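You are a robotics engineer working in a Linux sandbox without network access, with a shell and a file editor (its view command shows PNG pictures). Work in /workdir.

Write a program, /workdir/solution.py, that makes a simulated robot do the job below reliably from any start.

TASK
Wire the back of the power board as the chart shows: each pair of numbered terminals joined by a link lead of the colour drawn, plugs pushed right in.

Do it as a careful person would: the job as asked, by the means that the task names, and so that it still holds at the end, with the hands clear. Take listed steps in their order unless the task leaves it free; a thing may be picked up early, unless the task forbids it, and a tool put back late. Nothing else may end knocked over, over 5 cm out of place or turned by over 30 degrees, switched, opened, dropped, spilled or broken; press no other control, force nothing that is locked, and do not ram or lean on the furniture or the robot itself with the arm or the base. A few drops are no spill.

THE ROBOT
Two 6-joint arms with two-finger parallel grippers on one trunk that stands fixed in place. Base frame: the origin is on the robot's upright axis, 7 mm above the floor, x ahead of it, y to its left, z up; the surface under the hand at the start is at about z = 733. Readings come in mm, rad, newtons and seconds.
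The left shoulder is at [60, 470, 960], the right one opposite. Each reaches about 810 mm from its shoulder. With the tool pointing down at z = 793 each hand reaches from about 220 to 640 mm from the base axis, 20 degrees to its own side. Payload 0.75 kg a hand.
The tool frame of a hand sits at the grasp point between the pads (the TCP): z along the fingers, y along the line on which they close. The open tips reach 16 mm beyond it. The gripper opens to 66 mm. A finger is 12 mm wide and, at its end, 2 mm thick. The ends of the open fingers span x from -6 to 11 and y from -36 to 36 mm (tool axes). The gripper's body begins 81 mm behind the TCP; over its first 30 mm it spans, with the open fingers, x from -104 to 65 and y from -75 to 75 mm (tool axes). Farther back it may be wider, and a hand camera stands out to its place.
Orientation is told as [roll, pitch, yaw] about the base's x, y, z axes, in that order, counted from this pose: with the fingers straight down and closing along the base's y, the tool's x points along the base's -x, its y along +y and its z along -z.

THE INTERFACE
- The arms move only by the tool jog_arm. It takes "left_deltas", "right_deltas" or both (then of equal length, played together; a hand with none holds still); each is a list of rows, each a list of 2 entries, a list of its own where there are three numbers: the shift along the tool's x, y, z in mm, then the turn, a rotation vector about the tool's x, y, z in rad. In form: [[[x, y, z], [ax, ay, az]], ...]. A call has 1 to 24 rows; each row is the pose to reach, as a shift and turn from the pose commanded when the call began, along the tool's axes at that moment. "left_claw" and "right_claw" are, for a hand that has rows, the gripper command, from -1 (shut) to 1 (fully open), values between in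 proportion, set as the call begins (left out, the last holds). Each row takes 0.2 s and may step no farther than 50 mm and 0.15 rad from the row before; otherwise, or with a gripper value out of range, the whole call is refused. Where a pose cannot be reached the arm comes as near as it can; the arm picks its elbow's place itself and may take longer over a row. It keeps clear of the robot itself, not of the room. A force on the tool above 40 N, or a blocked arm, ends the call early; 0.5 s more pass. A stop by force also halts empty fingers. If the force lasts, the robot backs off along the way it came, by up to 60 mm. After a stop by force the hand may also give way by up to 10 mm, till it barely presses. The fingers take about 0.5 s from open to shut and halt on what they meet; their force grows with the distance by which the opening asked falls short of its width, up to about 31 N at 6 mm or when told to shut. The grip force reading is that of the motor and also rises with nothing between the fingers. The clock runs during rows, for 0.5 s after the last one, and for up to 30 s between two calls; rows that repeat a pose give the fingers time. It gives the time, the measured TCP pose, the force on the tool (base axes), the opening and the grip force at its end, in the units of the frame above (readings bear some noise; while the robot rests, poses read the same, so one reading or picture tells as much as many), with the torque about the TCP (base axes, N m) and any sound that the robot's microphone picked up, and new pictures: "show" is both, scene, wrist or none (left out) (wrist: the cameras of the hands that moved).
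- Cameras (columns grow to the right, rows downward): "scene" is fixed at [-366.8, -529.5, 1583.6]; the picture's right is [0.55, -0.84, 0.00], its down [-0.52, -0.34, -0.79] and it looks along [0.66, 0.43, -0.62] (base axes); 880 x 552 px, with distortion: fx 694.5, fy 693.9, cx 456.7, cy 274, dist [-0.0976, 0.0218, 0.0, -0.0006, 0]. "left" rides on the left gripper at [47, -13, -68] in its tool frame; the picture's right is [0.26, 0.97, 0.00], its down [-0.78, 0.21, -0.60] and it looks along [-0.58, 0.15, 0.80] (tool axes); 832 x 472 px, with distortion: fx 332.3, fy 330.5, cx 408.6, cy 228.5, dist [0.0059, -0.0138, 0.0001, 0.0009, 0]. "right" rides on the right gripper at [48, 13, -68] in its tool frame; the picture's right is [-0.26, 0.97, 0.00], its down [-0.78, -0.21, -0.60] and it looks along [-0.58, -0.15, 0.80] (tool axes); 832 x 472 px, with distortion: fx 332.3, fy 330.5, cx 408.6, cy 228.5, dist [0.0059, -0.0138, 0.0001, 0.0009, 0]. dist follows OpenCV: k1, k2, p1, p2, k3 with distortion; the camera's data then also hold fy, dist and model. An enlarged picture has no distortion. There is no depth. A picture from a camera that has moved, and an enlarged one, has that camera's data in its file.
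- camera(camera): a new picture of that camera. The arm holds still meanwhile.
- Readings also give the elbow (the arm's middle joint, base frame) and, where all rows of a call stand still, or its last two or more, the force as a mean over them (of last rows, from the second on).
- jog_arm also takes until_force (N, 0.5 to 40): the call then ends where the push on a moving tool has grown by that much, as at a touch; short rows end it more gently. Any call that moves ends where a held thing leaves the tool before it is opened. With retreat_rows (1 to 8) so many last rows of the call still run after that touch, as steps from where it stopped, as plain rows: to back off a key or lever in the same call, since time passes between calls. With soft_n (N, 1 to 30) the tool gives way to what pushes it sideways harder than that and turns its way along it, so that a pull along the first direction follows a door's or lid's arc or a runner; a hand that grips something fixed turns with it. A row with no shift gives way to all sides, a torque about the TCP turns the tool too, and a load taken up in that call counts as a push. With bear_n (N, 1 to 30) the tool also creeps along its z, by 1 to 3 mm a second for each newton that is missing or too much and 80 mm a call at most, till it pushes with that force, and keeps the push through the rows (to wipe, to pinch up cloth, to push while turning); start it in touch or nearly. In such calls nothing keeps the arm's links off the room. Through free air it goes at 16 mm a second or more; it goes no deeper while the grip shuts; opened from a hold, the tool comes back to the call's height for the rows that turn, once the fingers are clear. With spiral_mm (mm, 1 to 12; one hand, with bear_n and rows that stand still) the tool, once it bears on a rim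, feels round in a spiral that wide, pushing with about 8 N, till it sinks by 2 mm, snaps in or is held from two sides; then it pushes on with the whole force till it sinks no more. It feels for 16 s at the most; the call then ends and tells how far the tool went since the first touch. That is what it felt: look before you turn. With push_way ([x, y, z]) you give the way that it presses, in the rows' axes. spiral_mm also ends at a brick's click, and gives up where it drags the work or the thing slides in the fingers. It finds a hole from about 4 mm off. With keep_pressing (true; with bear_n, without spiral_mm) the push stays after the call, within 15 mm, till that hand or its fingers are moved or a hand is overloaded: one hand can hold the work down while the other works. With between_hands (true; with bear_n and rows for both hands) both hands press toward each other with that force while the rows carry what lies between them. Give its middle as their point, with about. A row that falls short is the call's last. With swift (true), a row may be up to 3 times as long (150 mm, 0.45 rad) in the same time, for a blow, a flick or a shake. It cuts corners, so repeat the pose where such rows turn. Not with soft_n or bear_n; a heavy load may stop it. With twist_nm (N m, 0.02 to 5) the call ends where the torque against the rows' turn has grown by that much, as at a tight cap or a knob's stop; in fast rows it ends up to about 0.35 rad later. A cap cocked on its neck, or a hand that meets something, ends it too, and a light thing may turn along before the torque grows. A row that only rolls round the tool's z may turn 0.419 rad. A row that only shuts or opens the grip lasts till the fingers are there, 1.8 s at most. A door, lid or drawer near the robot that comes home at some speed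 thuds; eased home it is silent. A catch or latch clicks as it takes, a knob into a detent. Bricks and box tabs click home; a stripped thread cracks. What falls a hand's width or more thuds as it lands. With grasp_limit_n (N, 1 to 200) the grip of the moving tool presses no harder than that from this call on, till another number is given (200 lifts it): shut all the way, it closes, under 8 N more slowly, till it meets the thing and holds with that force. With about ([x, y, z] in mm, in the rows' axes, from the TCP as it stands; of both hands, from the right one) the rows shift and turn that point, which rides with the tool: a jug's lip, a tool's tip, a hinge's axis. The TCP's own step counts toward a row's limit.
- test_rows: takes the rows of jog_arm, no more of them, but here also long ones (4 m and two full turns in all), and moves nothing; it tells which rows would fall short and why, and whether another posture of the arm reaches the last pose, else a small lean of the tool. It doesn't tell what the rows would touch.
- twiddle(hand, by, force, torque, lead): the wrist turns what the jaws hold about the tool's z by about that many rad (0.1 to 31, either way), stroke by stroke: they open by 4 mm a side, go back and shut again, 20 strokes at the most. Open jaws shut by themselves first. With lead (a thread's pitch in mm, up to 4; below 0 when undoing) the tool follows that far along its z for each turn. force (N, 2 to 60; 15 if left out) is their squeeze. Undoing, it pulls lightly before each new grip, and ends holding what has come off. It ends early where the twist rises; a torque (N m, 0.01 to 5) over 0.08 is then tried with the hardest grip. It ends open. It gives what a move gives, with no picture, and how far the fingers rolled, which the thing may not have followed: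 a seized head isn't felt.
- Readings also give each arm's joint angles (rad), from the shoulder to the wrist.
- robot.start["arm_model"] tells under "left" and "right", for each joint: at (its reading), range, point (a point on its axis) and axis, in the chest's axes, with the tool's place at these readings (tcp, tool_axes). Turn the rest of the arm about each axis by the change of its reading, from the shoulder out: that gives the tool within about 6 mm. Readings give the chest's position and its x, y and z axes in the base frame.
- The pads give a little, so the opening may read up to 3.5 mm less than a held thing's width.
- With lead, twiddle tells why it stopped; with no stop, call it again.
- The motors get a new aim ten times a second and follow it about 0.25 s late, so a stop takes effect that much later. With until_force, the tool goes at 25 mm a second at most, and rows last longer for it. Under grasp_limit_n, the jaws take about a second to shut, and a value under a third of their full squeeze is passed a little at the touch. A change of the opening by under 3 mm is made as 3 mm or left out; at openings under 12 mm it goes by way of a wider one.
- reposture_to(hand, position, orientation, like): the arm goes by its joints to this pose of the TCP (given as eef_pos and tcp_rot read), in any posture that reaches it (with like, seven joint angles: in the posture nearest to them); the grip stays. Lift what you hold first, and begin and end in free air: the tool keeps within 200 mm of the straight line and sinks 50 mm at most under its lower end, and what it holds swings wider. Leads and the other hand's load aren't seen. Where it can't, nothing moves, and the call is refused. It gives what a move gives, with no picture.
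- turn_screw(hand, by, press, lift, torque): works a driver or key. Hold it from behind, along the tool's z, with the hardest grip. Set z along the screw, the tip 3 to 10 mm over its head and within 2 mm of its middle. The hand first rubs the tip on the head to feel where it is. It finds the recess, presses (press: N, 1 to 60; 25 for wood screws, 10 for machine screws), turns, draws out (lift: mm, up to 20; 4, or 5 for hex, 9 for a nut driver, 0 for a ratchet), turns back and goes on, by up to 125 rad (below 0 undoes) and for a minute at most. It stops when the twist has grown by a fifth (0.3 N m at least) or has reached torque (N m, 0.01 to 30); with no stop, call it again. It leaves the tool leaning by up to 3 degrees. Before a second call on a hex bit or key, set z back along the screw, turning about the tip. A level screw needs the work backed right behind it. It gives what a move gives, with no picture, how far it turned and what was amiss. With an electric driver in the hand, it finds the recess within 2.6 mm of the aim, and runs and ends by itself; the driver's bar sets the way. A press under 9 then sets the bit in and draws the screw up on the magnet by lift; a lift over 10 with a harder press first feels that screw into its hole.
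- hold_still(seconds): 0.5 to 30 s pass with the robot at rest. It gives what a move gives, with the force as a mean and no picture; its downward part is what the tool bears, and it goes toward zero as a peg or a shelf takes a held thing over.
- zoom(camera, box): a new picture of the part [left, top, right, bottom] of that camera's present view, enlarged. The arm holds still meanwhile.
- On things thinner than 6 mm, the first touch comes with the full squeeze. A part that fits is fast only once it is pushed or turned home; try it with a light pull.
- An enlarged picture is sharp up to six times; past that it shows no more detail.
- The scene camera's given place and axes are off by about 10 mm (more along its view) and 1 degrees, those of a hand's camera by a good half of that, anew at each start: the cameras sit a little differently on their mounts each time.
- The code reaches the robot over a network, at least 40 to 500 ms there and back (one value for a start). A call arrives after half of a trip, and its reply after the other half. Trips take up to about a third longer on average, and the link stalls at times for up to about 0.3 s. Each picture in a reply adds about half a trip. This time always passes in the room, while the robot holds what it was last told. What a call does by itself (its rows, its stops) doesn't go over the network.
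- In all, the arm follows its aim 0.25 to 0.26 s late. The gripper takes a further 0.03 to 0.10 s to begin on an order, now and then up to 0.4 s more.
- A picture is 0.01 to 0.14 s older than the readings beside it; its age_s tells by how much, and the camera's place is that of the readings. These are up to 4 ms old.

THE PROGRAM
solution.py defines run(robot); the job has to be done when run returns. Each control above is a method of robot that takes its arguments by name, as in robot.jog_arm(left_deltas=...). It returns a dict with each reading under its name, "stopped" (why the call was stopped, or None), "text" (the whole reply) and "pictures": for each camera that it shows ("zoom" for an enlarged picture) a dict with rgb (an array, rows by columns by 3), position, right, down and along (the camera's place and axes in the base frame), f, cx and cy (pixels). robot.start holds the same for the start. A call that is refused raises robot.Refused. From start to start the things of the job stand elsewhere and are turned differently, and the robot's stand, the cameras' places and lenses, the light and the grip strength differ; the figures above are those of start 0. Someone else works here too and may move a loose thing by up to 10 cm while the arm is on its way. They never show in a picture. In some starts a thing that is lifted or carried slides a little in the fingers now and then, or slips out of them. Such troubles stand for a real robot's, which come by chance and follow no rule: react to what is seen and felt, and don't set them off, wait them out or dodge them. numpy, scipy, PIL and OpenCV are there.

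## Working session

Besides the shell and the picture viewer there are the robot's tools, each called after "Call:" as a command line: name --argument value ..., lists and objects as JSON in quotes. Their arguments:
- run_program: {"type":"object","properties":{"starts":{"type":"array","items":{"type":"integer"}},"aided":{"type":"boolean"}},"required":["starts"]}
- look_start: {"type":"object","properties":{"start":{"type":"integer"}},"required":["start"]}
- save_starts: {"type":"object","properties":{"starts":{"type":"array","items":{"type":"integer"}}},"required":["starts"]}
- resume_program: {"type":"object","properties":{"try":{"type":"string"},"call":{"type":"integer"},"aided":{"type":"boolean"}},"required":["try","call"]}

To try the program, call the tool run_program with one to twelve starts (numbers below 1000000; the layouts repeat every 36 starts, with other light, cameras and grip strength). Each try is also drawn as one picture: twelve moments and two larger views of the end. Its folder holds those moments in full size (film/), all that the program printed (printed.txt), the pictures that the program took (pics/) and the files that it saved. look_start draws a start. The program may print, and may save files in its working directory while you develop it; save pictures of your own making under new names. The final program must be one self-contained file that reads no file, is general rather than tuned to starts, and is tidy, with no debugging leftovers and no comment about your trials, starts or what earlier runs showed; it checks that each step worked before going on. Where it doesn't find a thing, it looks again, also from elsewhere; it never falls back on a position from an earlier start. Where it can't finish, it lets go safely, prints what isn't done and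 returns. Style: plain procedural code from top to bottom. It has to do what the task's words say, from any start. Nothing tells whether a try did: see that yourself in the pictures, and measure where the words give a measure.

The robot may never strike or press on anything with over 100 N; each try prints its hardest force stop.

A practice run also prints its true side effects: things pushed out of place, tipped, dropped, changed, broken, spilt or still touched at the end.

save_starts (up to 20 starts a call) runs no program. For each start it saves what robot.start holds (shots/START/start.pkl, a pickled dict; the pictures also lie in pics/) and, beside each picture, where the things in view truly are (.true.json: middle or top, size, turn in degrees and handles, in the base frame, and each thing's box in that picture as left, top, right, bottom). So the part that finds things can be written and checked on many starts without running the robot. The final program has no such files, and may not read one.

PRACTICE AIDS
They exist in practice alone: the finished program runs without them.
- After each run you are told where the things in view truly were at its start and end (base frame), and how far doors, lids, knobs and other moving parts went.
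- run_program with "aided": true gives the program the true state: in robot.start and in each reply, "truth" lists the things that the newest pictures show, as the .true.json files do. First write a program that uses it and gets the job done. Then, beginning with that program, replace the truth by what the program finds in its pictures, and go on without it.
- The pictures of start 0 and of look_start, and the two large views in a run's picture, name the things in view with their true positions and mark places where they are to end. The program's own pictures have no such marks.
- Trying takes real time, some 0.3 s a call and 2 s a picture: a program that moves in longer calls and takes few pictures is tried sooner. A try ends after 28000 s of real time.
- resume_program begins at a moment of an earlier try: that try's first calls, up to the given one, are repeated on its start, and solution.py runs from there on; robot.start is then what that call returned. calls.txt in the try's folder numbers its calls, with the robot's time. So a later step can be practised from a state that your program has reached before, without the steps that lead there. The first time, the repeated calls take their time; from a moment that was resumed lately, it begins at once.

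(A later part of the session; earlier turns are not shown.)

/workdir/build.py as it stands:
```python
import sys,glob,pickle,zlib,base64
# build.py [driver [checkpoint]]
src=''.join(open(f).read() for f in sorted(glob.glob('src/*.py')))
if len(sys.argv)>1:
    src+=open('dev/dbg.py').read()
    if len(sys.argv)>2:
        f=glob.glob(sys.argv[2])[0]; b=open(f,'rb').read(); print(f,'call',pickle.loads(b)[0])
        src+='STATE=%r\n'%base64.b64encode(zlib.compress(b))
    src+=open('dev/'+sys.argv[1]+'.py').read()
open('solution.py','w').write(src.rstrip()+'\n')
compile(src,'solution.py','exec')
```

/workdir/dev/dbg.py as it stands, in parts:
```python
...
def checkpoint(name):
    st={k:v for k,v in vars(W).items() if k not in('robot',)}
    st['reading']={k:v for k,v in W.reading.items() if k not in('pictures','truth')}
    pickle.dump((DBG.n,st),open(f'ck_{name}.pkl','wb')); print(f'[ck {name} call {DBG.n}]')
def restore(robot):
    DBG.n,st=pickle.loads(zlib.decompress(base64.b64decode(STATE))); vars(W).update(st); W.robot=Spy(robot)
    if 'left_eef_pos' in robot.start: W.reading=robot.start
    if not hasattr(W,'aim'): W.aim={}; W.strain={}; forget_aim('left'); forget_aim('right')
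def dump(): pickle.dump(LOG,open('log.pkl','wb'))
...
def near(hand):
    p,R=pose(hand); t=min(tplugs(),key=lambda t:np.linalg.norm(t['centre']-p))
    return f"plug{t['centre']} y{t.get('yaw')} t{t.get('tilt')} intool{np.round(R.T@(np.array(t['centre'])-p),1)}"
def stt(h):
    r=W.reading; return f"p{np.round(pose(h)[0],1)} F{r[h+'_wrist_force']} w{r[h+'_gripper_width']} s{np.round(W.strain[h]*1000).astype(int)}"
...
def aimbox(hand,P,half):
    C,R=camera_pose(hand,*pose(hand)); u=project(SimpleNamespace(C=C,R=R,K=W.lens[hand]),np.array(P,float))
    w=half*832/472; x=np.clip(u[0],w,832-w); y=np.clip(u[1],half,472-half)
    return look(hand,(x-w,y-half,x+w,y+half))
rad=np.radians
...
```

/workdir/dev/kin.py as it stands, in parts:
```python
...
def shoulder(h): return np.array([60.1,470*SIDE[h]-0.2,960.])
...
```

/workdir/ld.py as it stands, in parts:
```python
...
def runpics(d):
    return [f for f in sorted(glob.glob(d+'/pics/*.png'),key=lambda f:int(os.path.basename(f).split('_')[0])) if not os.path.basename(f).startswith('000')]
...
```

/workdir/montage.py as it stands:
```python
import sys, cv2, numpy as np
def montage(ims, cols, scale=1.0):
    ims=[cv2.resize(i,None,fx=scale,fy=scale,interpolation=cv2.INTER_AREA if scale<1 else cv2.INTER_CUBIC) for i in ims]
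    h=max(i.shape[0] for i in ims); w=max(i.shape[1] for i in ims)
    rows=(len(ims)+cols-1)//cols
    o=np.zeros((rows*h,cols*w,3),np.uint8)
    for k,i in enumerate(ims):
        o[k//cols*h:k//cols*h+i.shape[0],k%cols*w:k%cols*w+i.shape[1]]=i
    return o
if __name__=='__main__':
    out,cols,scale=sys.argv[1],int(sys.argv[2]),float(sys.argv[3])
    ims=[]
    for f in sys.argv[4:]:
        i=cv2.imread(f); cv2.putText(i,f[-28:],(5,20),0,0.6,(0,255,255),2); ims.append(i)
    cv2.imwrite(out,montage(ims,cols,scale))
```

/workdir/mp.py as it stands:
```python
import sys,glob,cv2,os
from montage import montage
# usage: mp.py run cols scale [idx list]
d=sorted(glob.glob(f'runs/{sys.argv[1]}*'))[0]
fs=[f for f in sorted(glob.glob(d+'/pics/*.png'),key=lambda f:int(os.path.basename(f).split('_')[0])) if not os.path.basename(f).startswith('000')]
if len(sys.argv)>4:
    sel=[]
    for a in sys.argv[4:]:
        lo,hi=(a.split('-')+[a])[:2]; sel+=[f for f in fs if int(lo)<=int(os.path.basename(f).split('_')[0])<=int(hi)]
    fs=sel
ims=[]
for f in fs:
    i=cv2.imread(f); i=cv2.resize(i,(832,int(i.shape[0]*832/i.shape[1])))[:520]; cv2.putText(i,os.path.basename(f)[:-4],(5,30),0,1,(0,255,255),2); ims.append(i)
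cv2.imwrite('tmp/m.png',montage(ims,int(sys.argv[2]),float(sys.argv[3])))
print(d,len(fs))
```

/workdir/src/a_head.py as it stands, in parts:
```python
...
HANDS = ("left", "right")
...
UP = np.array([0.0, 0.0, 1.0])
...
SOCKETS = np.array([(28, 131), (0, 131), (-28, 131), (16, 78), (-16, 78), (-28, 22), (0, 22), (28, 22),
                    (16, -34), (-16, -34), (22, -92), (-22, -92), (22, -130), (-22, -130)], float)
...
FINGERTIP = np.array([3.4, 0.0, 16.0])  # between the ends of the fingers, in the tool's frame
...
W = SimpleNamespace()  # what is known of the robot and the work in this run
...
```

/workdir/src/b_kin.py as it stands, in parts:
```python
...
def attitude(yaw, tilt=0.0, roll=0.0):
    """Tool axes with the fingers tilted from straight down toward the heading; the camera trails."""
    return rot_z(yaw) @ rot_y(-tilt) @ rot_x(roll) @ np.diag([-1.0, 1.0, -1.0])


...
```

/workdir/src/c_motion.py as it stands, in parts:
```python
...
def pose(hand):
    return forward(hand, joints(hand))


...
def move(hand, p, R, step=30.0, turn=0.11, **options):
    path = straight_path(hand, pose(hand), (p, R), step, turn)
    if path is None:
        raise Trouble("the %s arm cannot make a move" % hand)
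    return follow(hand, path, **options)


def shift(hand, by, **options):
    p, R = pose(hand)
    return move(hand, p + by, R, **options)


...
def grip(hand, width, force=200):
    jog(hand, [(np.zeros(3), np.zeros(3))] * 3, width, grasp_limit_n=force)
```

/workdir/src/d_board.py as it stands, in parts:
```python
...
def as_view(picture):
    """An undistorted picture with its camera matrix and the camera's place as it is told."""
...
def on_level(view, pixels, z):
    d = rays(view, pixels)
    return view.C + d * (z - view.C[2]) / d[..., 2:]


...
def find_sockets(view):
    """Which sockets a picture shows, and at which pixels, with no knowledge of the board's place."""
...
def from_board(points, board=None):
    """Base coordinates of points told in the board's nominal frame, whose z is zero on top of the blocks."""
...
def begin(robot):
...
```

Call:
resume_program --try "014_start1" --call 113 --aided true

```text
start 1: the program ran to its end; ended at 182 s after 27 calls; force stops 0; side effects: none; picture: runs/018_start1/film.png
truly, at the start (base frame, mm): yellow link lead middle [718.0, 501.0, 732.0]; yellow link plug middle [652.0, 546.0, 735.0], turned 67.0 degrees; yellow link plug middle [639.0, 516.0, 735.0], turned 67.0 degrees; green link lead middle [478.0, 468.0, 744.0]; green link plug middle [363.0, 466.0, 747.0], turned 99.0 degrees; green link plug middle [367.0, 435.0, 747.0], turned 95.0 degrees; red link lead middle [461.0, 403.0, 744.0]; red link plug middle [390.0, 425.0, 747.0], turned 95.0 degrees; red link plug middle [396.0, 355.0, 747.0], turned 110.0 degrees; black link lead middle [490.0, 338.0, 744.0]; black link plug middle [379.0, 329.0, 747.0], turned 100.0 degrees; black link plug middle [400.0, 241.0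, 747.0], turned 121.0 degrees; yellow link lead middle [594.0, -442.0, 732.0]; yellow link plug middle [505.0, -420.0, 735.0], turned 94.0 degrees; yellow link plug middle [531.0, -487.0, 735.0], turned 93.0 degrees; black link lead middle [562.0, -141.0, 744.0]
truly, at the end (base frame, mm): yellow link lead middle [718.0, 501.0, 732.0]; yellow link plug middle [652.0, 546.0, 735.0], turned 67.0 degrees; yellow link plug middle [639.0, 516.0, 735.0], turned 67.0 degrees; green link lead middle [478.0, 468.0, 744.0]; green link plug middle [363.0, 466.0, 747.0], turned 100.0 degrees; green link plug middle [367.0, 435.0, 747.0], turned 94.0 degrees; red link lead middle [462.0, 403.0, 744.0]; red link plug middle [390.0, 425.0, 747.0], turned 95.0 degrees; red link plug middle [397.0, 356.0, 747.0], turned 111.0 degrees; black link lead middle [526.0, 293.0, 779.0]; black link plug middle [379.0, 340.0, 747.0], turned -102.0 degrees; black link plug middle [521.0, 225.0, 801.0], turned 99.0 degrees; yellow link lead middle [594.0, -442.0, 732.0]; yellow link plug middle [505.0, -420.0, 735.0], turned 94.0 degrees; yellow link plug middle [531.0, -487.0, 735.0], turned 93.0 degrees; black link lead middle [563.0, -141.0, 744.0]
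[ 0.56 -2.1  15.12] plug[524.0, 222.0, 821.0] y99.0 t13 intool[-11.9   0.5  11.2]
hover [2.6, 0, 0] [4.89 0.22 5.81]
   -1.5 2 [ 1.53  0.78 -0.64] p[516.2 235.7 813.7] F[1.6, 0.0, 6.1] w8.6 s[ 0  4  2 -1  0  0]
hover [0, -2.0, 0] [-0.76  0.29  2.36]
   -1.5 2 [-1.05 -0.98 -1.2 ] p[513.5 233.8 813.1] F[-1.6, 1.6, 4.2] w8.6 s[ 0  4  2 -1  0  0]
hover [-1.5, 0, 0] [-2.93  0.69  3.91]
   -1.5 2 [-2.52  0.3  -0.37] p[512.1 235.1 814. ] F[0.5, 0.4, 6.9] w8.6 s[ 0  4  2 -1  0  0]
hover [0, 1, 0] [-0.08  1.05  4.15]
   -1.5 2 [ 0.31 -0.62 -1.54] p[514.9 234.2 812.8] F[-0.2, -0.7, 4.0] w8.6 s[ 0  4  2 -1  0  0]
hover [0, 0, 0] [0.97 0.22 4.81]
   -1.5 2 [-0.14 -1.37 -2.38] p[514.3 233.6 812. ] F[2.3, -0.8, 3.4] w8.6 s[ 0  4  2 -1  0  0]
   -6 2 [ 0.12 -1.22 -3.57] p[514.6 233.8 810.8] F[-6.8, 2.1, 4.9] w8.6 s[ 0  4  2 -1  0  0] None plug[523.0, 223.0, 802.0] y98.0 t13 intool[-11.5   0.3  11.5]
   -10 2 [ 0.21 -1.2  -3.74] p[514.7 233.7 810.6] F[-6.4, 2.2, 8.2] w8.6 s[ 0  4  2 -1  0  0] None plug[523.0, 223.0, 802.0] y99.0 t13 intool[-11.4   0.2  11.3]
   -14 2 [ 0.53 -1.39 -4.65] p[514.9 233.5 809.7] F[-2.5, 1.8, 12.0] w8.6 s[ 0  4  2 -1  0  0] None plug[524.0, 223.0, 802.0] y99.0 t14 intool[-12.    0.8  10.5]
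   -14 8 [ 0.62 -1.44 -4.89] p[515.  233.6 809.5] F[-2.1, 1.5, 17.5] w8.6 s[ 0 16  9 -3  1  0] None plug[524.0, 223.0, 802.0] y99.0 t14 intool[-11.9   0.8  10.3]
   -14 16 [ 0.69 -1.61 -5.18] p[515.1 233.4 809.2] F[-0.1, 0.0, 23.1] w8.6 s[ 0 31 18 -7  3  0] None plug[524.0, 223.0, 802.0] y99.0 t14 intool[-11.8   0.7   9.9]
   -14 24 [ 0.54 -1.61 -6.65] p[515.  233.4 807.7] F[2.0, -0.9, 27.0] w8.6 s[  0  47  27 -10   4   0] None plug[524.0, 223.0, 802.0] y99.0 t14 intool[-12.2   0.7   8.5]
   -14 30 [ -2.14   0.66 -16.34] p[512.5 235.3 798. ] F[4.5, -1.9, 31.7] w8.7 s[  0  59  34 -13   5   0] None plug[522.0, 225.0, 801.0] y101.0 t8 intool[-14.3   0.5  -0.1]
[ck pushed call 135]
[ -2.51   0.76 -15.13] p[512.1 235.4 799.2] F[-2.8, 0.3, 1.4] w8.7 s[0 0 0 0 0 0]
[ -3.81  -1.91 -14.41] p[510.9 232.9 799.9] F[0.2, -0.9, 3.5] w19.2 s[0 0 0 0 0 0]
plug[521.0, 225.0, 801.0] y99.0 t4 intool[-11.5   4.4  61.3]
[ck in call 140]
```

```bash
cd /workdir && python3 mp.py 018 3 0.55
```

```text
runs/018_start1 6
```

View /workdir/tmp/m.png

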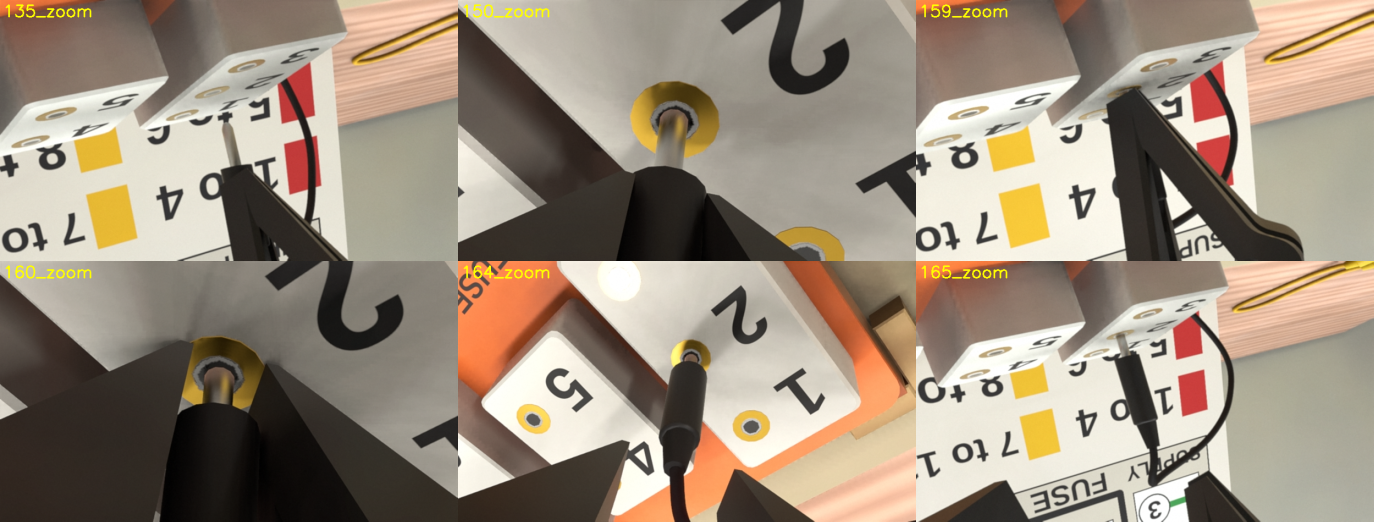

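```bash
cd /workdir && cat > dev/e11.py <<'E'
def run(robot):
    restore(robot); h='left'; S=from_board(SOCKETS[1]); R=attitude(rad(-50),rad(24)); T=np.array([8.94+.6,1.63,32.46+.7])
    def tip(): p,A=pose(h); return p+A@T-S
    move(h,S+UP*60-R@T,R); move(h,S+UP*30-R@T,R); move(h,S+UP*14-R@T,R); print(tip(),near(h))
    for off in ([0,0,0],[0,-.5,0],[0,0,0],[0,0,0]):
        P=S+off-R@T
        move(h,P+UP*4,R,step=5); print('hover',off,tip())
        for z,f in ((-2.5,2),):
            move(h,P+UP*z,R,push=-UP*f,step=2); print('  ',z,f,tip(),stt(h))
        if tip()[2]<-2: break
    aimbox(h,S,50)
    for z,f in ((-6,2),(-10,2),(-14,2),(-14,6),(-14,10),(-14,14),(-14,18)):
        t=tip(); move(h,S+[0,0,max(z,t[2]-3)]-R@T,R,push=-UP*f,step=2); print('  ',z,f,tip(),stt(h),W.reading.get('sound'),near(h))
    aimbox('right',S+UP*15,40); aimbox(h,S,50); checkpoint('pushed')
    move(h,*pose(h),push=0*UP); print(tip(),stt(h)); grip(h,20); print(tip(),stt(h)); shift(h,-R[:,2]*60); aimbox(h,S+UP*15,80); aimbox('right',S+UP*25,50); print(near(h))
    checkpoint('in'); dump()
E
python3 build.py e11 runs/014_start1/ck_hover.pkl
```

```text
runs/014_start1/ck_hover.pkl call 113
```

Call:
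resume_program --try "014_start1" --call 113 --aided true

```text
start 1: the program ran to its end; ended at 175 s after 22 calls; force stops 0; side effects: none; picture: runs/019_start1/film.png
truly, at the start (base frame, mm): yellow link lead middle [718.0, 501.0, 732.0]; yellow link plug middle [652.0, 546.0, 735.0], turned 67.0 degrees; yellow link plug middle [639.0, 516.0, 735.0], turned 67.0 degrees; green link lead middle [478.0, 468.0, 744.0]; green link plug middle [363.0, 466.0, 747.0], turned 99.0 degrees; green link plug middle [367.0, 435.0, 747.0], turned 95.0 degrees; red link lead middle [461.0, 403.0, 744.0]; red link plug middle [390.0, 425.0, 747.0], turned 95.0 degrees; red link plug middle [396.0, 355.0, 747.0], turned 110.0 degrees; black link lead middle [490.0, 338.0, 744.0]; black link plug middle [379.0, 329.0, 747.0], turned 100.0 degrees; black link plug middle [400.0, 241.0, 747.0], turned 121.0 degrees; yellow link lead middle [594.0, -442.0, 732.0]; yellow link plug middle [505.0, -420.0, 735.0], turned 94.0 degrees; yellow link plug middle [531.0, -487.0, 735.0], turned 93.0 degrees; black link lead middle [562.0, -141.0, 744.0]
truly, at the end (base frame, mm): yellow link lead middle [718.0, 501.0, 732.0]; yellow link plug middle [652.0, 546.0, 735.0], turned 67.0 degrees; yellow link plug middle [639.0, 516.0, 735.0], turned 67.0 degrees; green link lead middle [478.0, 468.0, 744.0]; green link plug middle [363.0, 466.0, 747.0], turned 100.0 degrees; green link plug middle [367.0, 435.0, 747.0], turned 95.0 degrees; red link lead middle [462.0, 403.0, 744.0]; red link plug middle [390.0, 425.0, 747.0], turned 95.0 degrees; red link plug middle [397.0, 356.0, 747.0], turned 111.0 degrees; black link lead middle [521.0, 295.0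, 779.0]; black link plug middle [379.0, 340.0, 747.0], turned -102.0 degrees; black link plug middle [519.0, 226.0, 797.0], turned 99.0 degrees; yellow link lead middle [594.0, -442.0, 732.0]; yellow link plug middle [505.0, -420.0, 735.0], turned 94.0 degrees; yellow link plug middle [531.0, -487.0, 735.0], turned 93.0 degrees; black link lead middle [563.0, -141.0, 744.0]
[ 0.24 -0.22 15.13] plug[519.0, 226.0, 821.0] y99.0 t1 intool[-11.2   0.6  14. ]
hover [0, 0, 0] [0.69 0.27 5.71]
   -2.5 2 [-0.6  -0.25 -0.84] p[507.2 237.9 813.2] F[-2.8, -0.3, 4.5] w8.6 s[ 0  4  2 -1  1  0]
hover [0, -0.5, 0] [-0.4  -0.21  4.84]
   -2.5 2 [-0.34 -0.74 -2.12] p[507.5 237.2 812. ] F[-1.0, -0.3, 3.7] w8.6 s[ 0  4  2 -1  1  0]
   -6 2 [-0.19 -0.43 -2.61] p[507.7 237.5 811.5] F[-6.9, 2.5, 4.5] w8.6 s[ 0  4  2 -1  1  0] None plug[518.0, 226.0, 803.0] y99.0 t2 intool[-10.6   0.5  14. ]
   -10 2 [-0.21 -0.73 -3.02] p[507.8 237.2 811.1] F[-6.0, 2.8, 7.5] w8.6 s[ 0  4  2 -1  1  0] None plug[519.0, 226.0, 803.0] y99.0 t1 intool[-11.1   1.5  13.8]
   -14 2 [ 0.06 -1.11 -3.62] p[508.1 237.1 810.5] F[-2.9, 0.8, 9.5] w8.6 s[ 0  4  2 -1  1  0] None plug[519.0, 226.0, 802.0] y99.0 t1 intool[-10.6   1.3  14.1]
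   -14 6 [-0.26 -0.92 -6.93] p[507.7 236.9 807.2] F[1.3, -0.1, 9.0] w8.6 s[ 0 12  7 -2  2  0] None plug[518.0, 226.0, 799.0] y99.0 t1 intool[-10.4   0.8  13.6]
   -14 10 [-0.26 -0.84 -8.79] p[507.6 237.1 805.3] F[-1.6, -0.7, 14.6] w8.6 s[ 0 19 12 -4  4  0] None plug[518.0, 226.0, 798.0] y99.0 t1 intool[-10.8   0.8  12.9]
   -14 14 [ 0.06 -0.96 -9.38] p[507.9 237.  804.7] F[-1.5, -0.6, 18.9] w8.6 s[ 0 27 17 -6  6  0] None plug[518.0, 226.0, 797.0] y99.0 t1 intool[-10.4   0.7  13.1]
   -14 18 [ 0.16 -1.16 -9.86] p[507.9 236.9 804.2] F[1.8, -1.1, 22.5] w8.6 s[ 0 35 21 -7  7  0] None plug[518.0, 226.0, 797.0] y99.0 t1 intool[-10.5   0.8  12.7]
[ck pushed call 130]
[-0.01 -0.96 -8.98] p[507.8 237.1 805.1] F[-2.8, 1.4, 6.3] w8.6 s[0 0 0 0 0 0]
[ 0.33 -1.55 -8.79] p[508.  236.6 805.3] F[1.5, -0.7, 0.2] w19.5 s[0 0 0 0 0 0]
plug[519.0, 226.0, 797.0] y99.0 t1 intool[-8.5  0.3 73.7]
[ck in call 135]
```

```bash
cd /workdir && python3 mp.py 019 3 0.55; python3 -c "
import pickle
for l in pickle.load(open('/workdir/runs/019_start1/log.pkl','rb')):
    ex=[k for k in l[3] if not k.startswith(('left_','right_','chest','left joints','text','time','stopped','truth'))]
    if ex: print(l[0],{k:l[3][k] for k in ex})"
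```

```text
runs/019_start1 6
121 {'4.71 times; it has an f, cx and cy of its own': ''}
129 {'5.88 times; it has an f, cx and cy of its own': ''}
130 {'4.71 times; it has an f, cx and cy of its own': ''}
134 {'2.94 times; it has an f, cx and cy of its own': ''}
135 {'4.71 times; it has an f, cx and cy of its own': ''}
```

View /workdir/tmp/m.png

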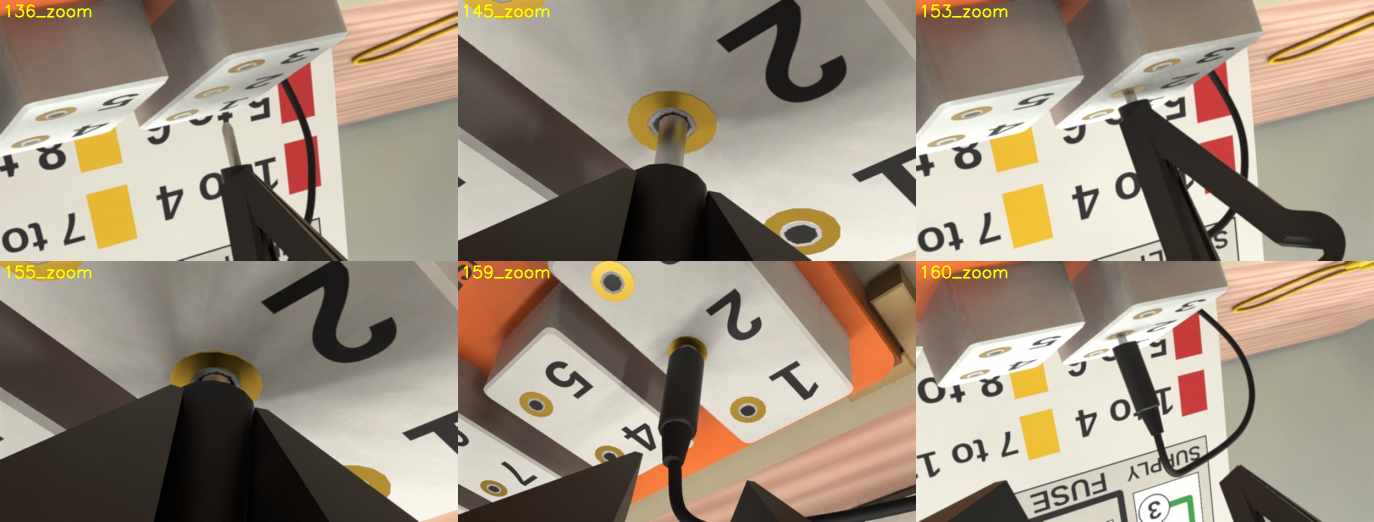

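```bash
cd /workdir && python3 -c "
import pickle
seen={}
for l in pickle.load(open('runs/019_start1/log.pkl','rb')):
    for t in l[3].get('truth') or []:
        if 'link' not in t['name']: seen[t['name']]=t
for t in seen.values(): print(t)
print([t for t in l[3]['truth'] if 'plug' in t['name']])"
cat > dev/e13.py <<'E'
def run(robot):
    restore(robot); h='left'; S=from_board(SOCKETS[1]); p,R=pose(h)
    def fz(): p,A=pose(h); return p+A@FINGERTIP-S
    move(h,*pose(h),push=0*UP); grip(h,16); print(fz()); f0=fz(); p=pose(h)[0]
    up=34-f0[2]; move(h,p+UP*up,R,step=8); move(h,p+UP*up,R,step=8); grip(h,0); print(fz(),stt(h)); aimbox('right',S+UP*20,40)
    for f in (5,12,18,24,28,32):
        z=fz()[2]; r=move(h,p+UP*(z-2-f0[2]),R,push=-UP*f,step=2); print(f,r,fz(),stt(h),near(h))
    aimbox('right',S+UP*20,40); aimbox(h,S+UP*15,80)
    dump()
E
python3 build.py e13 runs/019_start1/ck_pushed.pkl
```

```text
[{'name': 'yellow link plug', 'centre': [652.0, 546.0, 735.0], 'size': [10.0, 10.0, 49.0], 'yaw': 67.0, 'tilt': 90, 'foot_top_z': [730.0, 740.0]}, {'name': 'yellow link plug', 'centre': [639.0, 516.0, 735.0], 'size': [10.0, 10.0, 49.0], 'yaw': 67.0, 'tilt': 90, 'foot_top_z': [730.0, 740.0]}, {'name': 'green link plug', 'centre': [363.0, 466.0, 747.0], 'size': [10.0, 10.0, 49.0], 'yaw': 100.0, 'tilt': 90, 'foot_top_z': [742.0, 752.0]}, {'name': 'green link plug', 'centre': [367.0, 435.0, 747.0], 'size': [10.0, 10.0, 49.0], 'yaw': 95.0, 'tilt': 90, 'foot_top_z': [742.0, 752.0]}, {'name': 'red link plug', 'centre': [390.0, 425.0, 747.0], 'size': [10.0, 10.0, 49.0], 'yaw': 95.0, 'tilt': 90, 'foot_top_z': [742.0, 752.0]}, {'name': 'red link plug', 'centre': [397.0, 356.0, 747.0], 'size': [10.0, 10.0, 49.0], 'yaw': 111.0, 'tilt': 90, 'foot_top_z': [742.0, 752.0]}, {'name':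 'black link plug', 'centre': [379.0, 340.0, 747.0], 'size': [10.0, 10.0, 49.0], 'yaw': -102.0, 'tilt': 90, 'foot_top_z': [740.0, 754.0]}, {'name': 'black link plug', 'centre': [519.0, 226.0, 797.0], 'size': [10.0, 10.0, 49.0], 'yaw': 99.0, 'tilt': 1, 'foot_top_z': [772.0, 821.0]}, {'name': 'yellow link plug', 'centre': [505.0, -420.0, 735.0], 'size': [10.0, 10.0, 49.0], 'yaw': 94.0, 'tilt': 90, 'foot_top_z': [730.0, 740.0]}, {'name': 'yellow link plug', 'centre': [531.0, -487.0, 735.0], 'size': [10.0, 10.0, 49.0], 'yaw': 93.0, 'tilt': 90, 'foot_top_z': [730.0, 740.0]}]
runs/019_start1/ck_pushed.pkl call 130
```

Call:
resume_program --try "019_start1" --call 130 --aided true

```text
start 1: the program ran to its end; ended at 184 s after 14 calls; force stops 0; side effects: pw black1 b is still touched; pw black1 lead is still touched; picture: runs/020_start1/film.png
truly, at the start (base frame, mm): yellow link lead middle [718.0, 501.0, 732.0]; yellow link plug middle [652.0, 546.0, 735.0], turned 67.0 degrees; yellow link plug middle [639.0, 516.0, 735.0], turned 67.0 degrees; green link lead middle [478.0, 468.0, 744.0]; green link plug middle [363.0, 466.0, 747.0], turned 99.0 degrees; green link plug middle [367.0, 435.0, 747.0], turned 95.0 degrees; red link lead middle [461.0, 403.0, 744.0]; red link plug middle [390.0, 425.0, 747.0], turned 95.0 degrees; red link plug middle [396.0, 355.0, 747.0], turned 110.0 degrees; black link lead middle [490.0, 338.0, 744.0]; black link plug middle [379.0, 329.0, 747.0], turned 100.0 degrees; black link plug middle [400.0, 241.0, 747.0], turned 121.0 degrees; yellow link lead middle [594.0, -442.0, 732.0]; yellow link plug middle [505.0, -420.0, 735.0], turned 94.0 degrees; yellow link plug middle [531.0, -487.0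, 735.0], turned 93.0 degrees; black link lead middle [562.0, -141.0, 744.0]
truly, at the end (base frame, mm): yellow link lead middle [718.0, 501.0, 732.0]; yellow link plug middle [652.0, 546.0, 735.0], turned 67.0 degrees; yellow link plug middle [639.0, 516.0, 735.0], turned 67.0 degrees; green link lead middle [478.0, 468.0, 744.0]; green link plug middle [363.0, 466.0, 747.0], turned 100.0 degrees; green link plug middle [367.0, 435.0, 747.0], turned 95.0 degrees; red link lead middle [462.0, 403.0, 744.0]; red link plug middle [390.0, 425.0, 747.0], turned 95.0 degrees; red link plug middle [397.0, 355.0, 747.0], turned 111.0 degrees; black link lead middle [525.0, 284.0, 783.0]; black link plug middle [379.0, 338.0, 747.0], turned -103.0 degrees; black link plug middle [518.0, 226.0, 794.0], turned 99.0 degrees; yellow link lead middle [594.0, -442.0, 732.0]; yellow link plug middle [505.0, -420.0, 735.0], turned 94.0 degrees; yellow link plug middle [531.0, -487.0, 735.0], turned 93.0 degrees; black link lead middle [563.0, -141.0, 744.0]
[-2.19 -1.22  9.27]
[-2.2  -2.17 34.57] p[507.8 235.8 830.5] F[-5.8, 3.0, -0.2] w5.7 s[0 0 0 0 0 0]
5 None [-1.57 -2.52 34.17] p[508.4 235.5 830.1] F[0.0, -0.3, 10.5] w5.7 s[ 0 10  6 -2  2  0] plug[519.0, 225.0, 797.0] y99.0 t1 intool[ 0.3  1.2 36.3]
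12 None [-1.7  -2.31 33.86] p[508.3 235.7 829.7] F[2.2, -1.7, 15.5] w5.7 s[ 0 23 15 -5  5  0] plug[519.0, 225.0, 797.0] y99.0 t1 intool[ 0.   1.3 36.1]
18 None [-2.39 -1.36 32.42] p[507.6 236.6 828.3] F[1.0, -1.1, 19.1] w5.7 s[ 0 35 22 -8  8  0] plug[518.0, 226.0, 795.0] y99.0 t2 intool[ 0.4  1.  36.5]
24 None [-2.45 -1.52 31.05] p[507.5 236.5 826.9] F[5.7, -2.2, 28.1] w5.7 s[  0  47  30 -10  10   0] plug[518.0, 226.0, 794.0] y99.0 t3 intool[ 0.4  1.2 36.1]
28 None [-2.5  -1.61 30.66] p[507.4 236.3 826.6] F[1.9, -2.6, 28.6] w5.7 s[  0  54  35 -12  12   0] plug[518.0, 226.0, 794.0] y99.0 t2 intool[ 0.2  1.2 35.7]
32 None [-2.66 -1.48 29.98] p[507.2 236.5 825.9] F[1.4, -1.6, 30.2] w5.7 s[  0  62  40 -14  13   0] plug[518.0, 226.0, 794.0] y99.0 t3 intool[-0.2  1.3 35.2]
```

```bash
cd /workdir && python3 mp.py 020 2 0.7
```

```text
runs/020_start1 4
```

View /workdir/tmp/m.png

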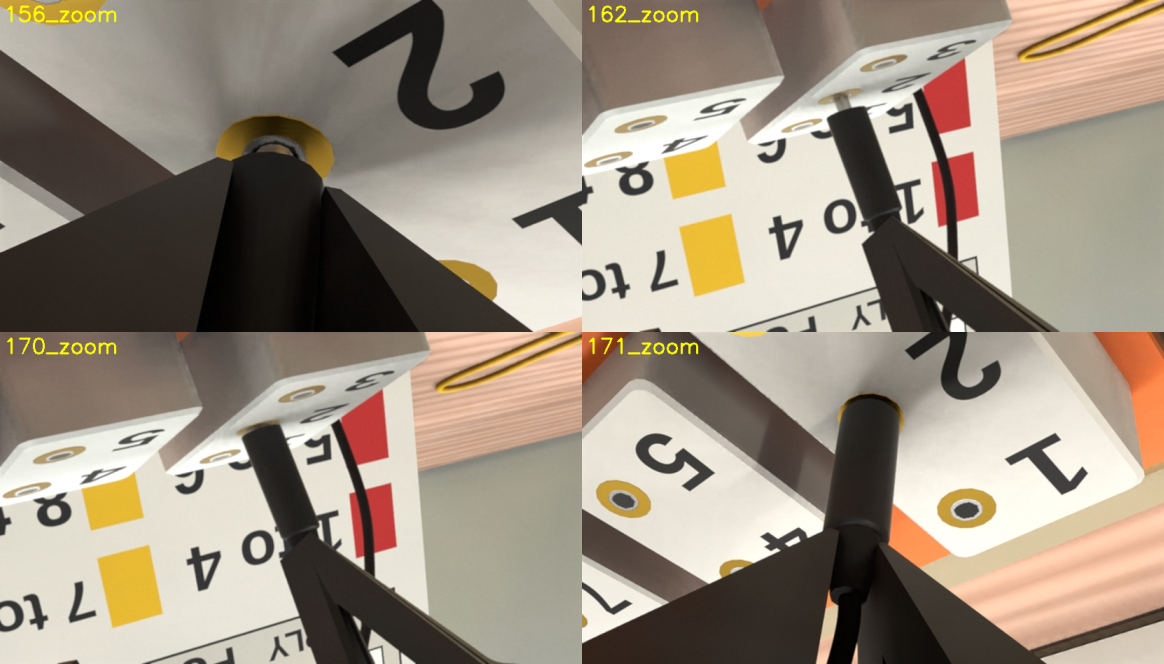

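```bash
cd /workdir && python3 -c "
import cv2
from montage import montage
ims=[cv2.imread(f'runs/020_start1/pics/{n}_zoom.png')[100:240,300:460] for n in (162,170)]
cv2.imwrite('tmp/m.png',montage(ims,2,4))"
```

```text
(no output)
```

View /workdir/tmp/m.png

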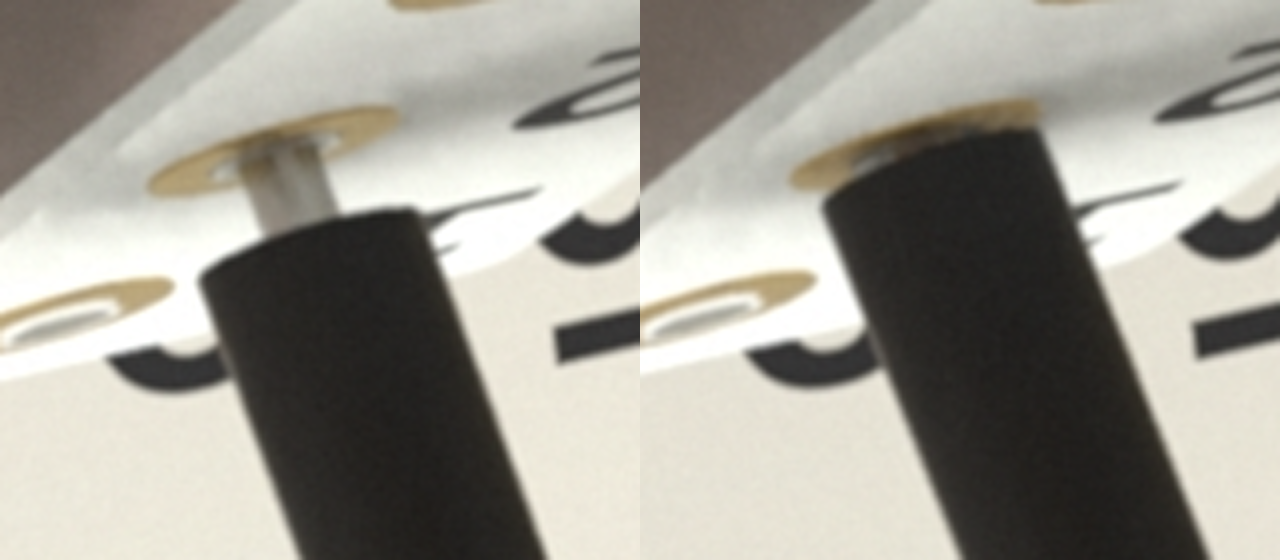

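```bash
cd /workdir && cat > dev/e13.py <<'E'
def run(robot):
    restore(robot); h='left'; S=from_board(SOCKETS[1]); p,R=pose(h)
    def fz(): p,A=pose(h); return p+A@FINGERTIP-S
    move(h,*pose(h),push=0*UP); grip(h,16); print(fz()); f0=fz(); p=pose(h)[0]
    up=34-f0[2]; move(h,p+UP*up,R,step=8); move(h,p+UP*up,R,step=8); grip(h,0); print(fz(),stt(h))
    for f,d in ((24,0),(30,0),(30,1),(30,-1),(30,1j),(30,-1j),(36,0),(41,0),(46,0),(52,0)):
        z=fz()[2]; r=move(h,p+UP*(z-2-f0[2]),R,push=np.array([3*d.real,3*d.imag,-f]),step=2); print(f,r,fz(),stt(h),near(h))
        if f in(24,36,46): aimbox('right',S+UP*5,20)
        if r: break
    aimbox('right',S+UP*5,20)
    dump()
E
python3 build.py e13 runs/019_start1/ck_pushed.pkl
```

```text
runs/019_start1/ck_pushed.pkl call 130
```

Call:
resume_program --try "019_start1" --call 130 --aided true

```text
start 1: the program ran to its end; ended at 186 s after 16 calls; force stops 1, the hardest at 40 N; side effects: pw black1 b is still touched; pw black1 lead is still touched; picture: runs/021_start1/film.png
truly, at the start (base frame, mm): yellow link lead middle [718.0, 501.0, 732.0]; yellow link plug middle [652.0, 546.0, 735.0], turned 67.0 degrees; yellow link plug middle [639.0, 516.0, 735.0], turned 67.0 degrees; green link lead middle [478.0, 468.0, 744.0]; green link plug middle [363.0, 466.0, 747.0], turned 99.0 degrees; green link plug middle [367.0, 435.0, 747.0], turned 95.0 degrees; red link lead middle [461.0, 403.0, 744.0]; red link plug middle [390.0, 425.0, 747.0], turned 95.0 degrees; red link plug middle [396.0, 355.0, 747.0], turned 110.0 degrees; black link lead middle [490.0, 338.0, 744.0]; black link plug middle [379.0, 329.0, 747.0], turned 100.0 degrees; black link plug middle [400.0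, 241.0, 747.0], turned 121.0 degrees; yellow link lead middle [594.0, -442.0, 732.0]; yellow link plug middle [505.0, -420.0, 735.0], turned 94.0 degrees; yellow link plug middle [531.0, -487.0, 735.0], turned 93.0 degrees; black link lead middle [562.0, -141.0, 744.0]
truly, at the end (base frame, mm): yellow link lead middle [718.0, 501.0, 732.0]; yellow link plug middle [652.0, 546.0, 735.0], turned 67.0 degrees; yellow link plug middle [639.0, 516.0, 735.0], turned 67.0 degrees; green link lead middle [478.0, 468.0, 744.0]; green link plug middle [363.0, 466.0, 747.0], turned 101.0 degrees; green link plug middle [367.0, 435.0, 747.0], turned 95.0 degrees; red link lead middle [462.0, 403.0, 744.0]; red link plug middle [390.0, 425.0, 747.0], turned 95.0 degrees; red link plug middle [397.0, 356.0, 747.0], turned 111.0 degrees; black link lead middle [525.0, 288.0, 782.0]; black link plug middle [379.0, 339.0, 747.0], turned -102.0 degrees; black link plug middle [519.0, 225.0, 792.0], turned 99.0 degrees; yellow link lead middle [594.0, -442.0, 732.0]; yellow link plug middle [505.0, -420.0, 735.0], turned 94.0 degrees; yellow link plug middle [531.0, -487.0, 735.0], turned 93.0 degrees; black link lead middle [563.0, -141.0, 744.0]
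[-2.33 -1.14  9.27]
[-2.67 -0.17 32.83] p[507.3 237.8 828.7] F[6.3, -3.2, 0.6] w6.0 s[0 0 0 0 0 0]
24 None [-3.45 -0.27 29.21] p[506.6 237.7 825.1] F[3.8, -1.2, 22.9] w6.0 s[  0  47  30 -10  10   0] plug[518.0, 226.0, 794.0] y99.0 t2 intool[-2.   1.1 35.1]
30 None [-3.58 -0.56 27.83] p[506.4 237.4 823.7] F[3.0, -1.6, 28.9] w6.0 s[  0  58  37 -13  13   0] plug[518.0, 226.0, 793.0] y98.0 t2 intool[-2.   1.5 34.7]
30 None [-3.04 -0.33 27.04] p[506.9 237.6 822.9] F[-1.8, -0.9, 31.1] w6.0 s[-10  57  33 -13   8   0] plug[518.0, 226.0, 792.0] y99.0 t2 intool[-1.7  0.8 34.8]
30 None [-2.84 -0.99 27.04] p[507.  237.  822.9] F[5.1, 0.8, 35.9] w6.0 s[ 10  60  41 -12  17   0] plug[518.0, 226.0, 792.0] y99.0 t1 intool[-1.1  1.1 34.6]
30 None [-2.75 -0.35 27.03] p[507.2 237.6 822.9] F[0.4, -3.3, 32.1] w6.0 s[-20  59  39 -17  13   0] plug[518.0, 226.0, 792.0] y99.0 t1 intool[-1.5  0.7 34.7]
30 None [-2.79 -1.11 27.13] p[507.1 236.9 823. ] F[0.8, 2.9, 33.4] w6.0 s[20 58 35 -8 12  0] plug[518.0, 226.0, 792.0] y99.0 t1 intool[-0.9  1.2 34.6]
36 None [-2.72 -0.8  26.65] p[507.2 237.1 822.5] F[1.0, -0.3, 37.9] w6.0 s[  0  70  44 -15  15   0] plug[518.0, 225.0, 792.0] y99.0 t1 intool[-2.   0.2 34.6]
41 stopped in row 2 (left hand): the force on the tool passed its limit at 40 N (the readings are from after the stop); the commanded pose is now the measured one [-2.75 -0.81 28.22] p[507.1 237.1 824.1] F[-3.2, 1.8, 4.1] w6.0 s[0 0 0 0 0 0] plug[519.0, 225.0, 792.0] y99.0 t0 intool[-1.9  1.  36.3]
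```

```bash
cd /workdir && python3 -c "
exec(open('ld.py').read())
ims=[cv2.imread(f)[90:400,260:570] for f in runpics('runs/021_start1')[1:]]
cv2.imwrite('tmp/m.png',montage(ims,4,1.2))"
```

```text
(no output)
```

View /workdir/tmp/m.png

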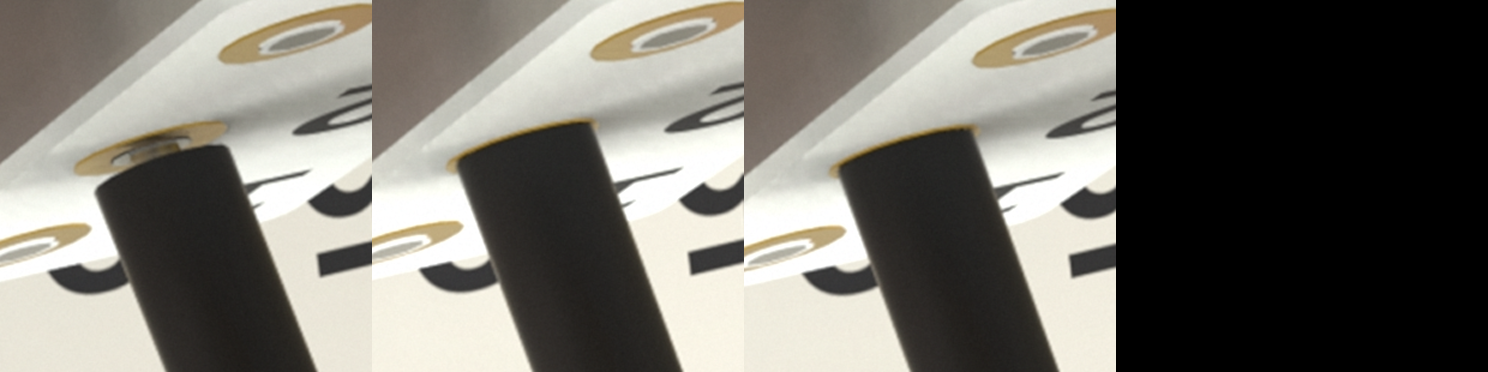

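```bash
cd /workdir && cat > t13.py <<'E'
exec(open('ld.py').read()); B=[]
for s in range(36):
    st=pickle.load(open(f'shots/{s}/start.pkl','rb')); begin(SimpleNamespace(start=st)); best=None
    th=json.load(open(f'shots/{s}/pics/000_scene.true.json'))['things']; z=max(t['centre'][2] for t in th if 'plug' in t['name'] and 'yellow' not in t['name']); W.top=min(z,752)+34
    for k,pic in st['pictures'].items():
        v=as_view(pic); f=find_sockets(v)
        if f is not None and(best is None or k!='scene'):
            P=on_level(v,f[1],W.top)[:,:2]; A=cv2.estimateAffinePartial2D(SOCKETS[f[0]],P.copy())[0]; best=np.r_[A[:,2],W.top,np.arctan2(A[1,0],A[0,0]),np.hypot(A[0,0],A[1,0])]
    if best is None: print(s,'none'); continue
    W.board=best; B.append((s,best)); S=from_board(SOCKETS); d={h:np.linalg.norm((S-shoulder(h))[:,:2],axis=1) for h in HANDS}
    print(s,best[:2].round(),round(np.degrees(best[3])),' '.join('%d:%d/%d'%(k,d['left'][k-1],d['right'][k-1]) for k in(1,4,6,7,8,9,11)))
pickle.dump(B,open('tmp/boards.pkl','wb'))
E
python3 t13.py
```

```text
0 [368.  44.] 2 1:442/727 4:472/674 6:491/603 7:507/617 8:524/632 9:563/579 11:616/536
1 [530.  39.] 5 1:564/816 4:590/764 6:599/687 7:619/709 8:641/731 9:676/682 11:729/649
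2 [ 496. -134.] -10 1:688/658 4:709/613 6:713/548 7:731/565 8:750/582 9:777/538 11:818/507
3 [469.  53.] 1 1:522/778 4:543/731 6:550/664 7:569/680 8:587/696 9:617/649 11:663/614
4 [513. -56.] 5 1:612/720 4:642/675 6:659/606 7:676/627 8:693/649 9:730/607 11:781/582
5 [459.  71.] 1 1:506/787 4:526/739 6:531/673 7:550/688 8:568/704 9:597/656 11:641/620
6 [450. -88.] -8 1:610/676 4:635/622 6:643/547 7:663/564 8:684/582 9:718/529 11:769/490
7 [ 457. -124.] -2 1:637/631 4:666/587 6:683/521 7:698/540 8:713/558 9:748/516 11:796/489
8 [431. -11.] -1 1:531/714 4:558/663 6:572/591 7:589/607 8:608/625 9:644/574 11:695/536
9 [491. -32.] 4 1:580/728 4:610/681 6:626/608 7:643/629 8:661/650 9:698/604 11:750/575
10 [522. 110.] 4 1:535/851 4:552/805 6:553/739 7:572/756 8:592/774 9:618/728 11:660/695
11 [447. -14.] 4 1:543/704 4:572/660 6:589/595 7:603/612 8:619/630 9:654/586 11:701/556
12 [386.  86.] 7 1:422/765 4:452/715 6:471/646 7:486/661 8:502/678 9:540/628 11:592/589
13 [461.  -6.] 3 1:541/732 4:571/683 6:587/610 7:604/629 8:622/649 9:659/600 11:712/567
14 [477. -98.] -2 1:626/676 4:655/627 6:669/555 7:687/574 8:705/595 9:741/547 11:792/516
15 [491. -53.] 5 1:596/702 4:627/658 6:645/592 7:660/612 8:675/632 9:712/591 11:762/566
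16 [516.  19.] 7 1:566/776 4:594/731 6:607/662 7:624/682 8:642/703 9:676/659 11:725/631
17 [ 473. -120.] -7 1:651/658 4:676/609 6:685/539 7:704/557 8:723/576 9:756/528 11:804/495
18 [477. -69.] 0 1:608/686 4:635/641 6:648/575 7:664/593 8:681/611 9:715/568 11:762/538
19 [483. -26.] -4 1:590/731 4:612/682 6:617/613 7:636/629 8:656/647 9:686/598 11:732/562
20 [ 414. -124.] -1 1:605/604 4:638/558 6:660/491 7:673/509 8:688/528 9:726/483 11:776/454
21 [ 415. -116.] -10 1:615/626 4:640/574 6:650/504 7:668/519 8:688/535 9:721/483 11:769/443
22 [399. -27.] 4 1:512/675 4:546/626 6:569/556 7:583/574 8:598/592 9:638/544 11:691/509
23 [489. -26.] 3 1:581/726 4:608/681 6:622/613 7:638/631 8:656/651 9:690/607 11:739/577
24 [468.  43.] 1 1:524/775 4:548/725 6:556/655 7:575/672 8:594/690 9:626/640 11:674/604
25 [473. -60.] 0 1:603/683 4:629/641 6:641/579 7:656/595 8:672/612 9:703/571 11:747/542
26 [517.  21.] -12 1:607/796 4:617/745 6:605/676 7:629/689 8:653/703 9:672/651 11:710/607
27 [488. -68.] -4 1:621/703 4:645/655 6:653/585 7:672/603 8:691/622 9:723/574 11:770/541
28 [470. -43.] 13 1:559/691 4:597/649 6:625/582 7:637/604 8:650/626 9:693/587 11:746/566
29 [391. -94.] 2 1:563/612 4:598/566 6:623/498 7:635/516 8:649/534 9:689/489 11:741/458
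30 [496. -25.] -7 1:607/741 4:625/692 6:625/624 7:646/640 8:666/656 9:693/607 11:735/570
31 [ 515. -105.] -5 1:664/701 4:689/652 6:696/579 7:716/599 8:737/619 9:769/572 11:818/540
32 [480. -89.] -7 1:635/684 4:658/636 6:664/566 7:683/583 8:703/601 9:733/553 11:779/518
33 [440. -84.] -2 1:594/656 4:623/608 6:638/540 7:654/557 8:671/575 9:707/528 11:756/495
34 [449. -43.] -8 1:578/710 4:601/655 6:606/581 7:627/596 8:649/613 9:681/558 11:730/515
35 [496.   5.] -10 1:597/760 4:610/713 6:605/649 7:625/661 8:646/675 9:667/627 11:705/587
```

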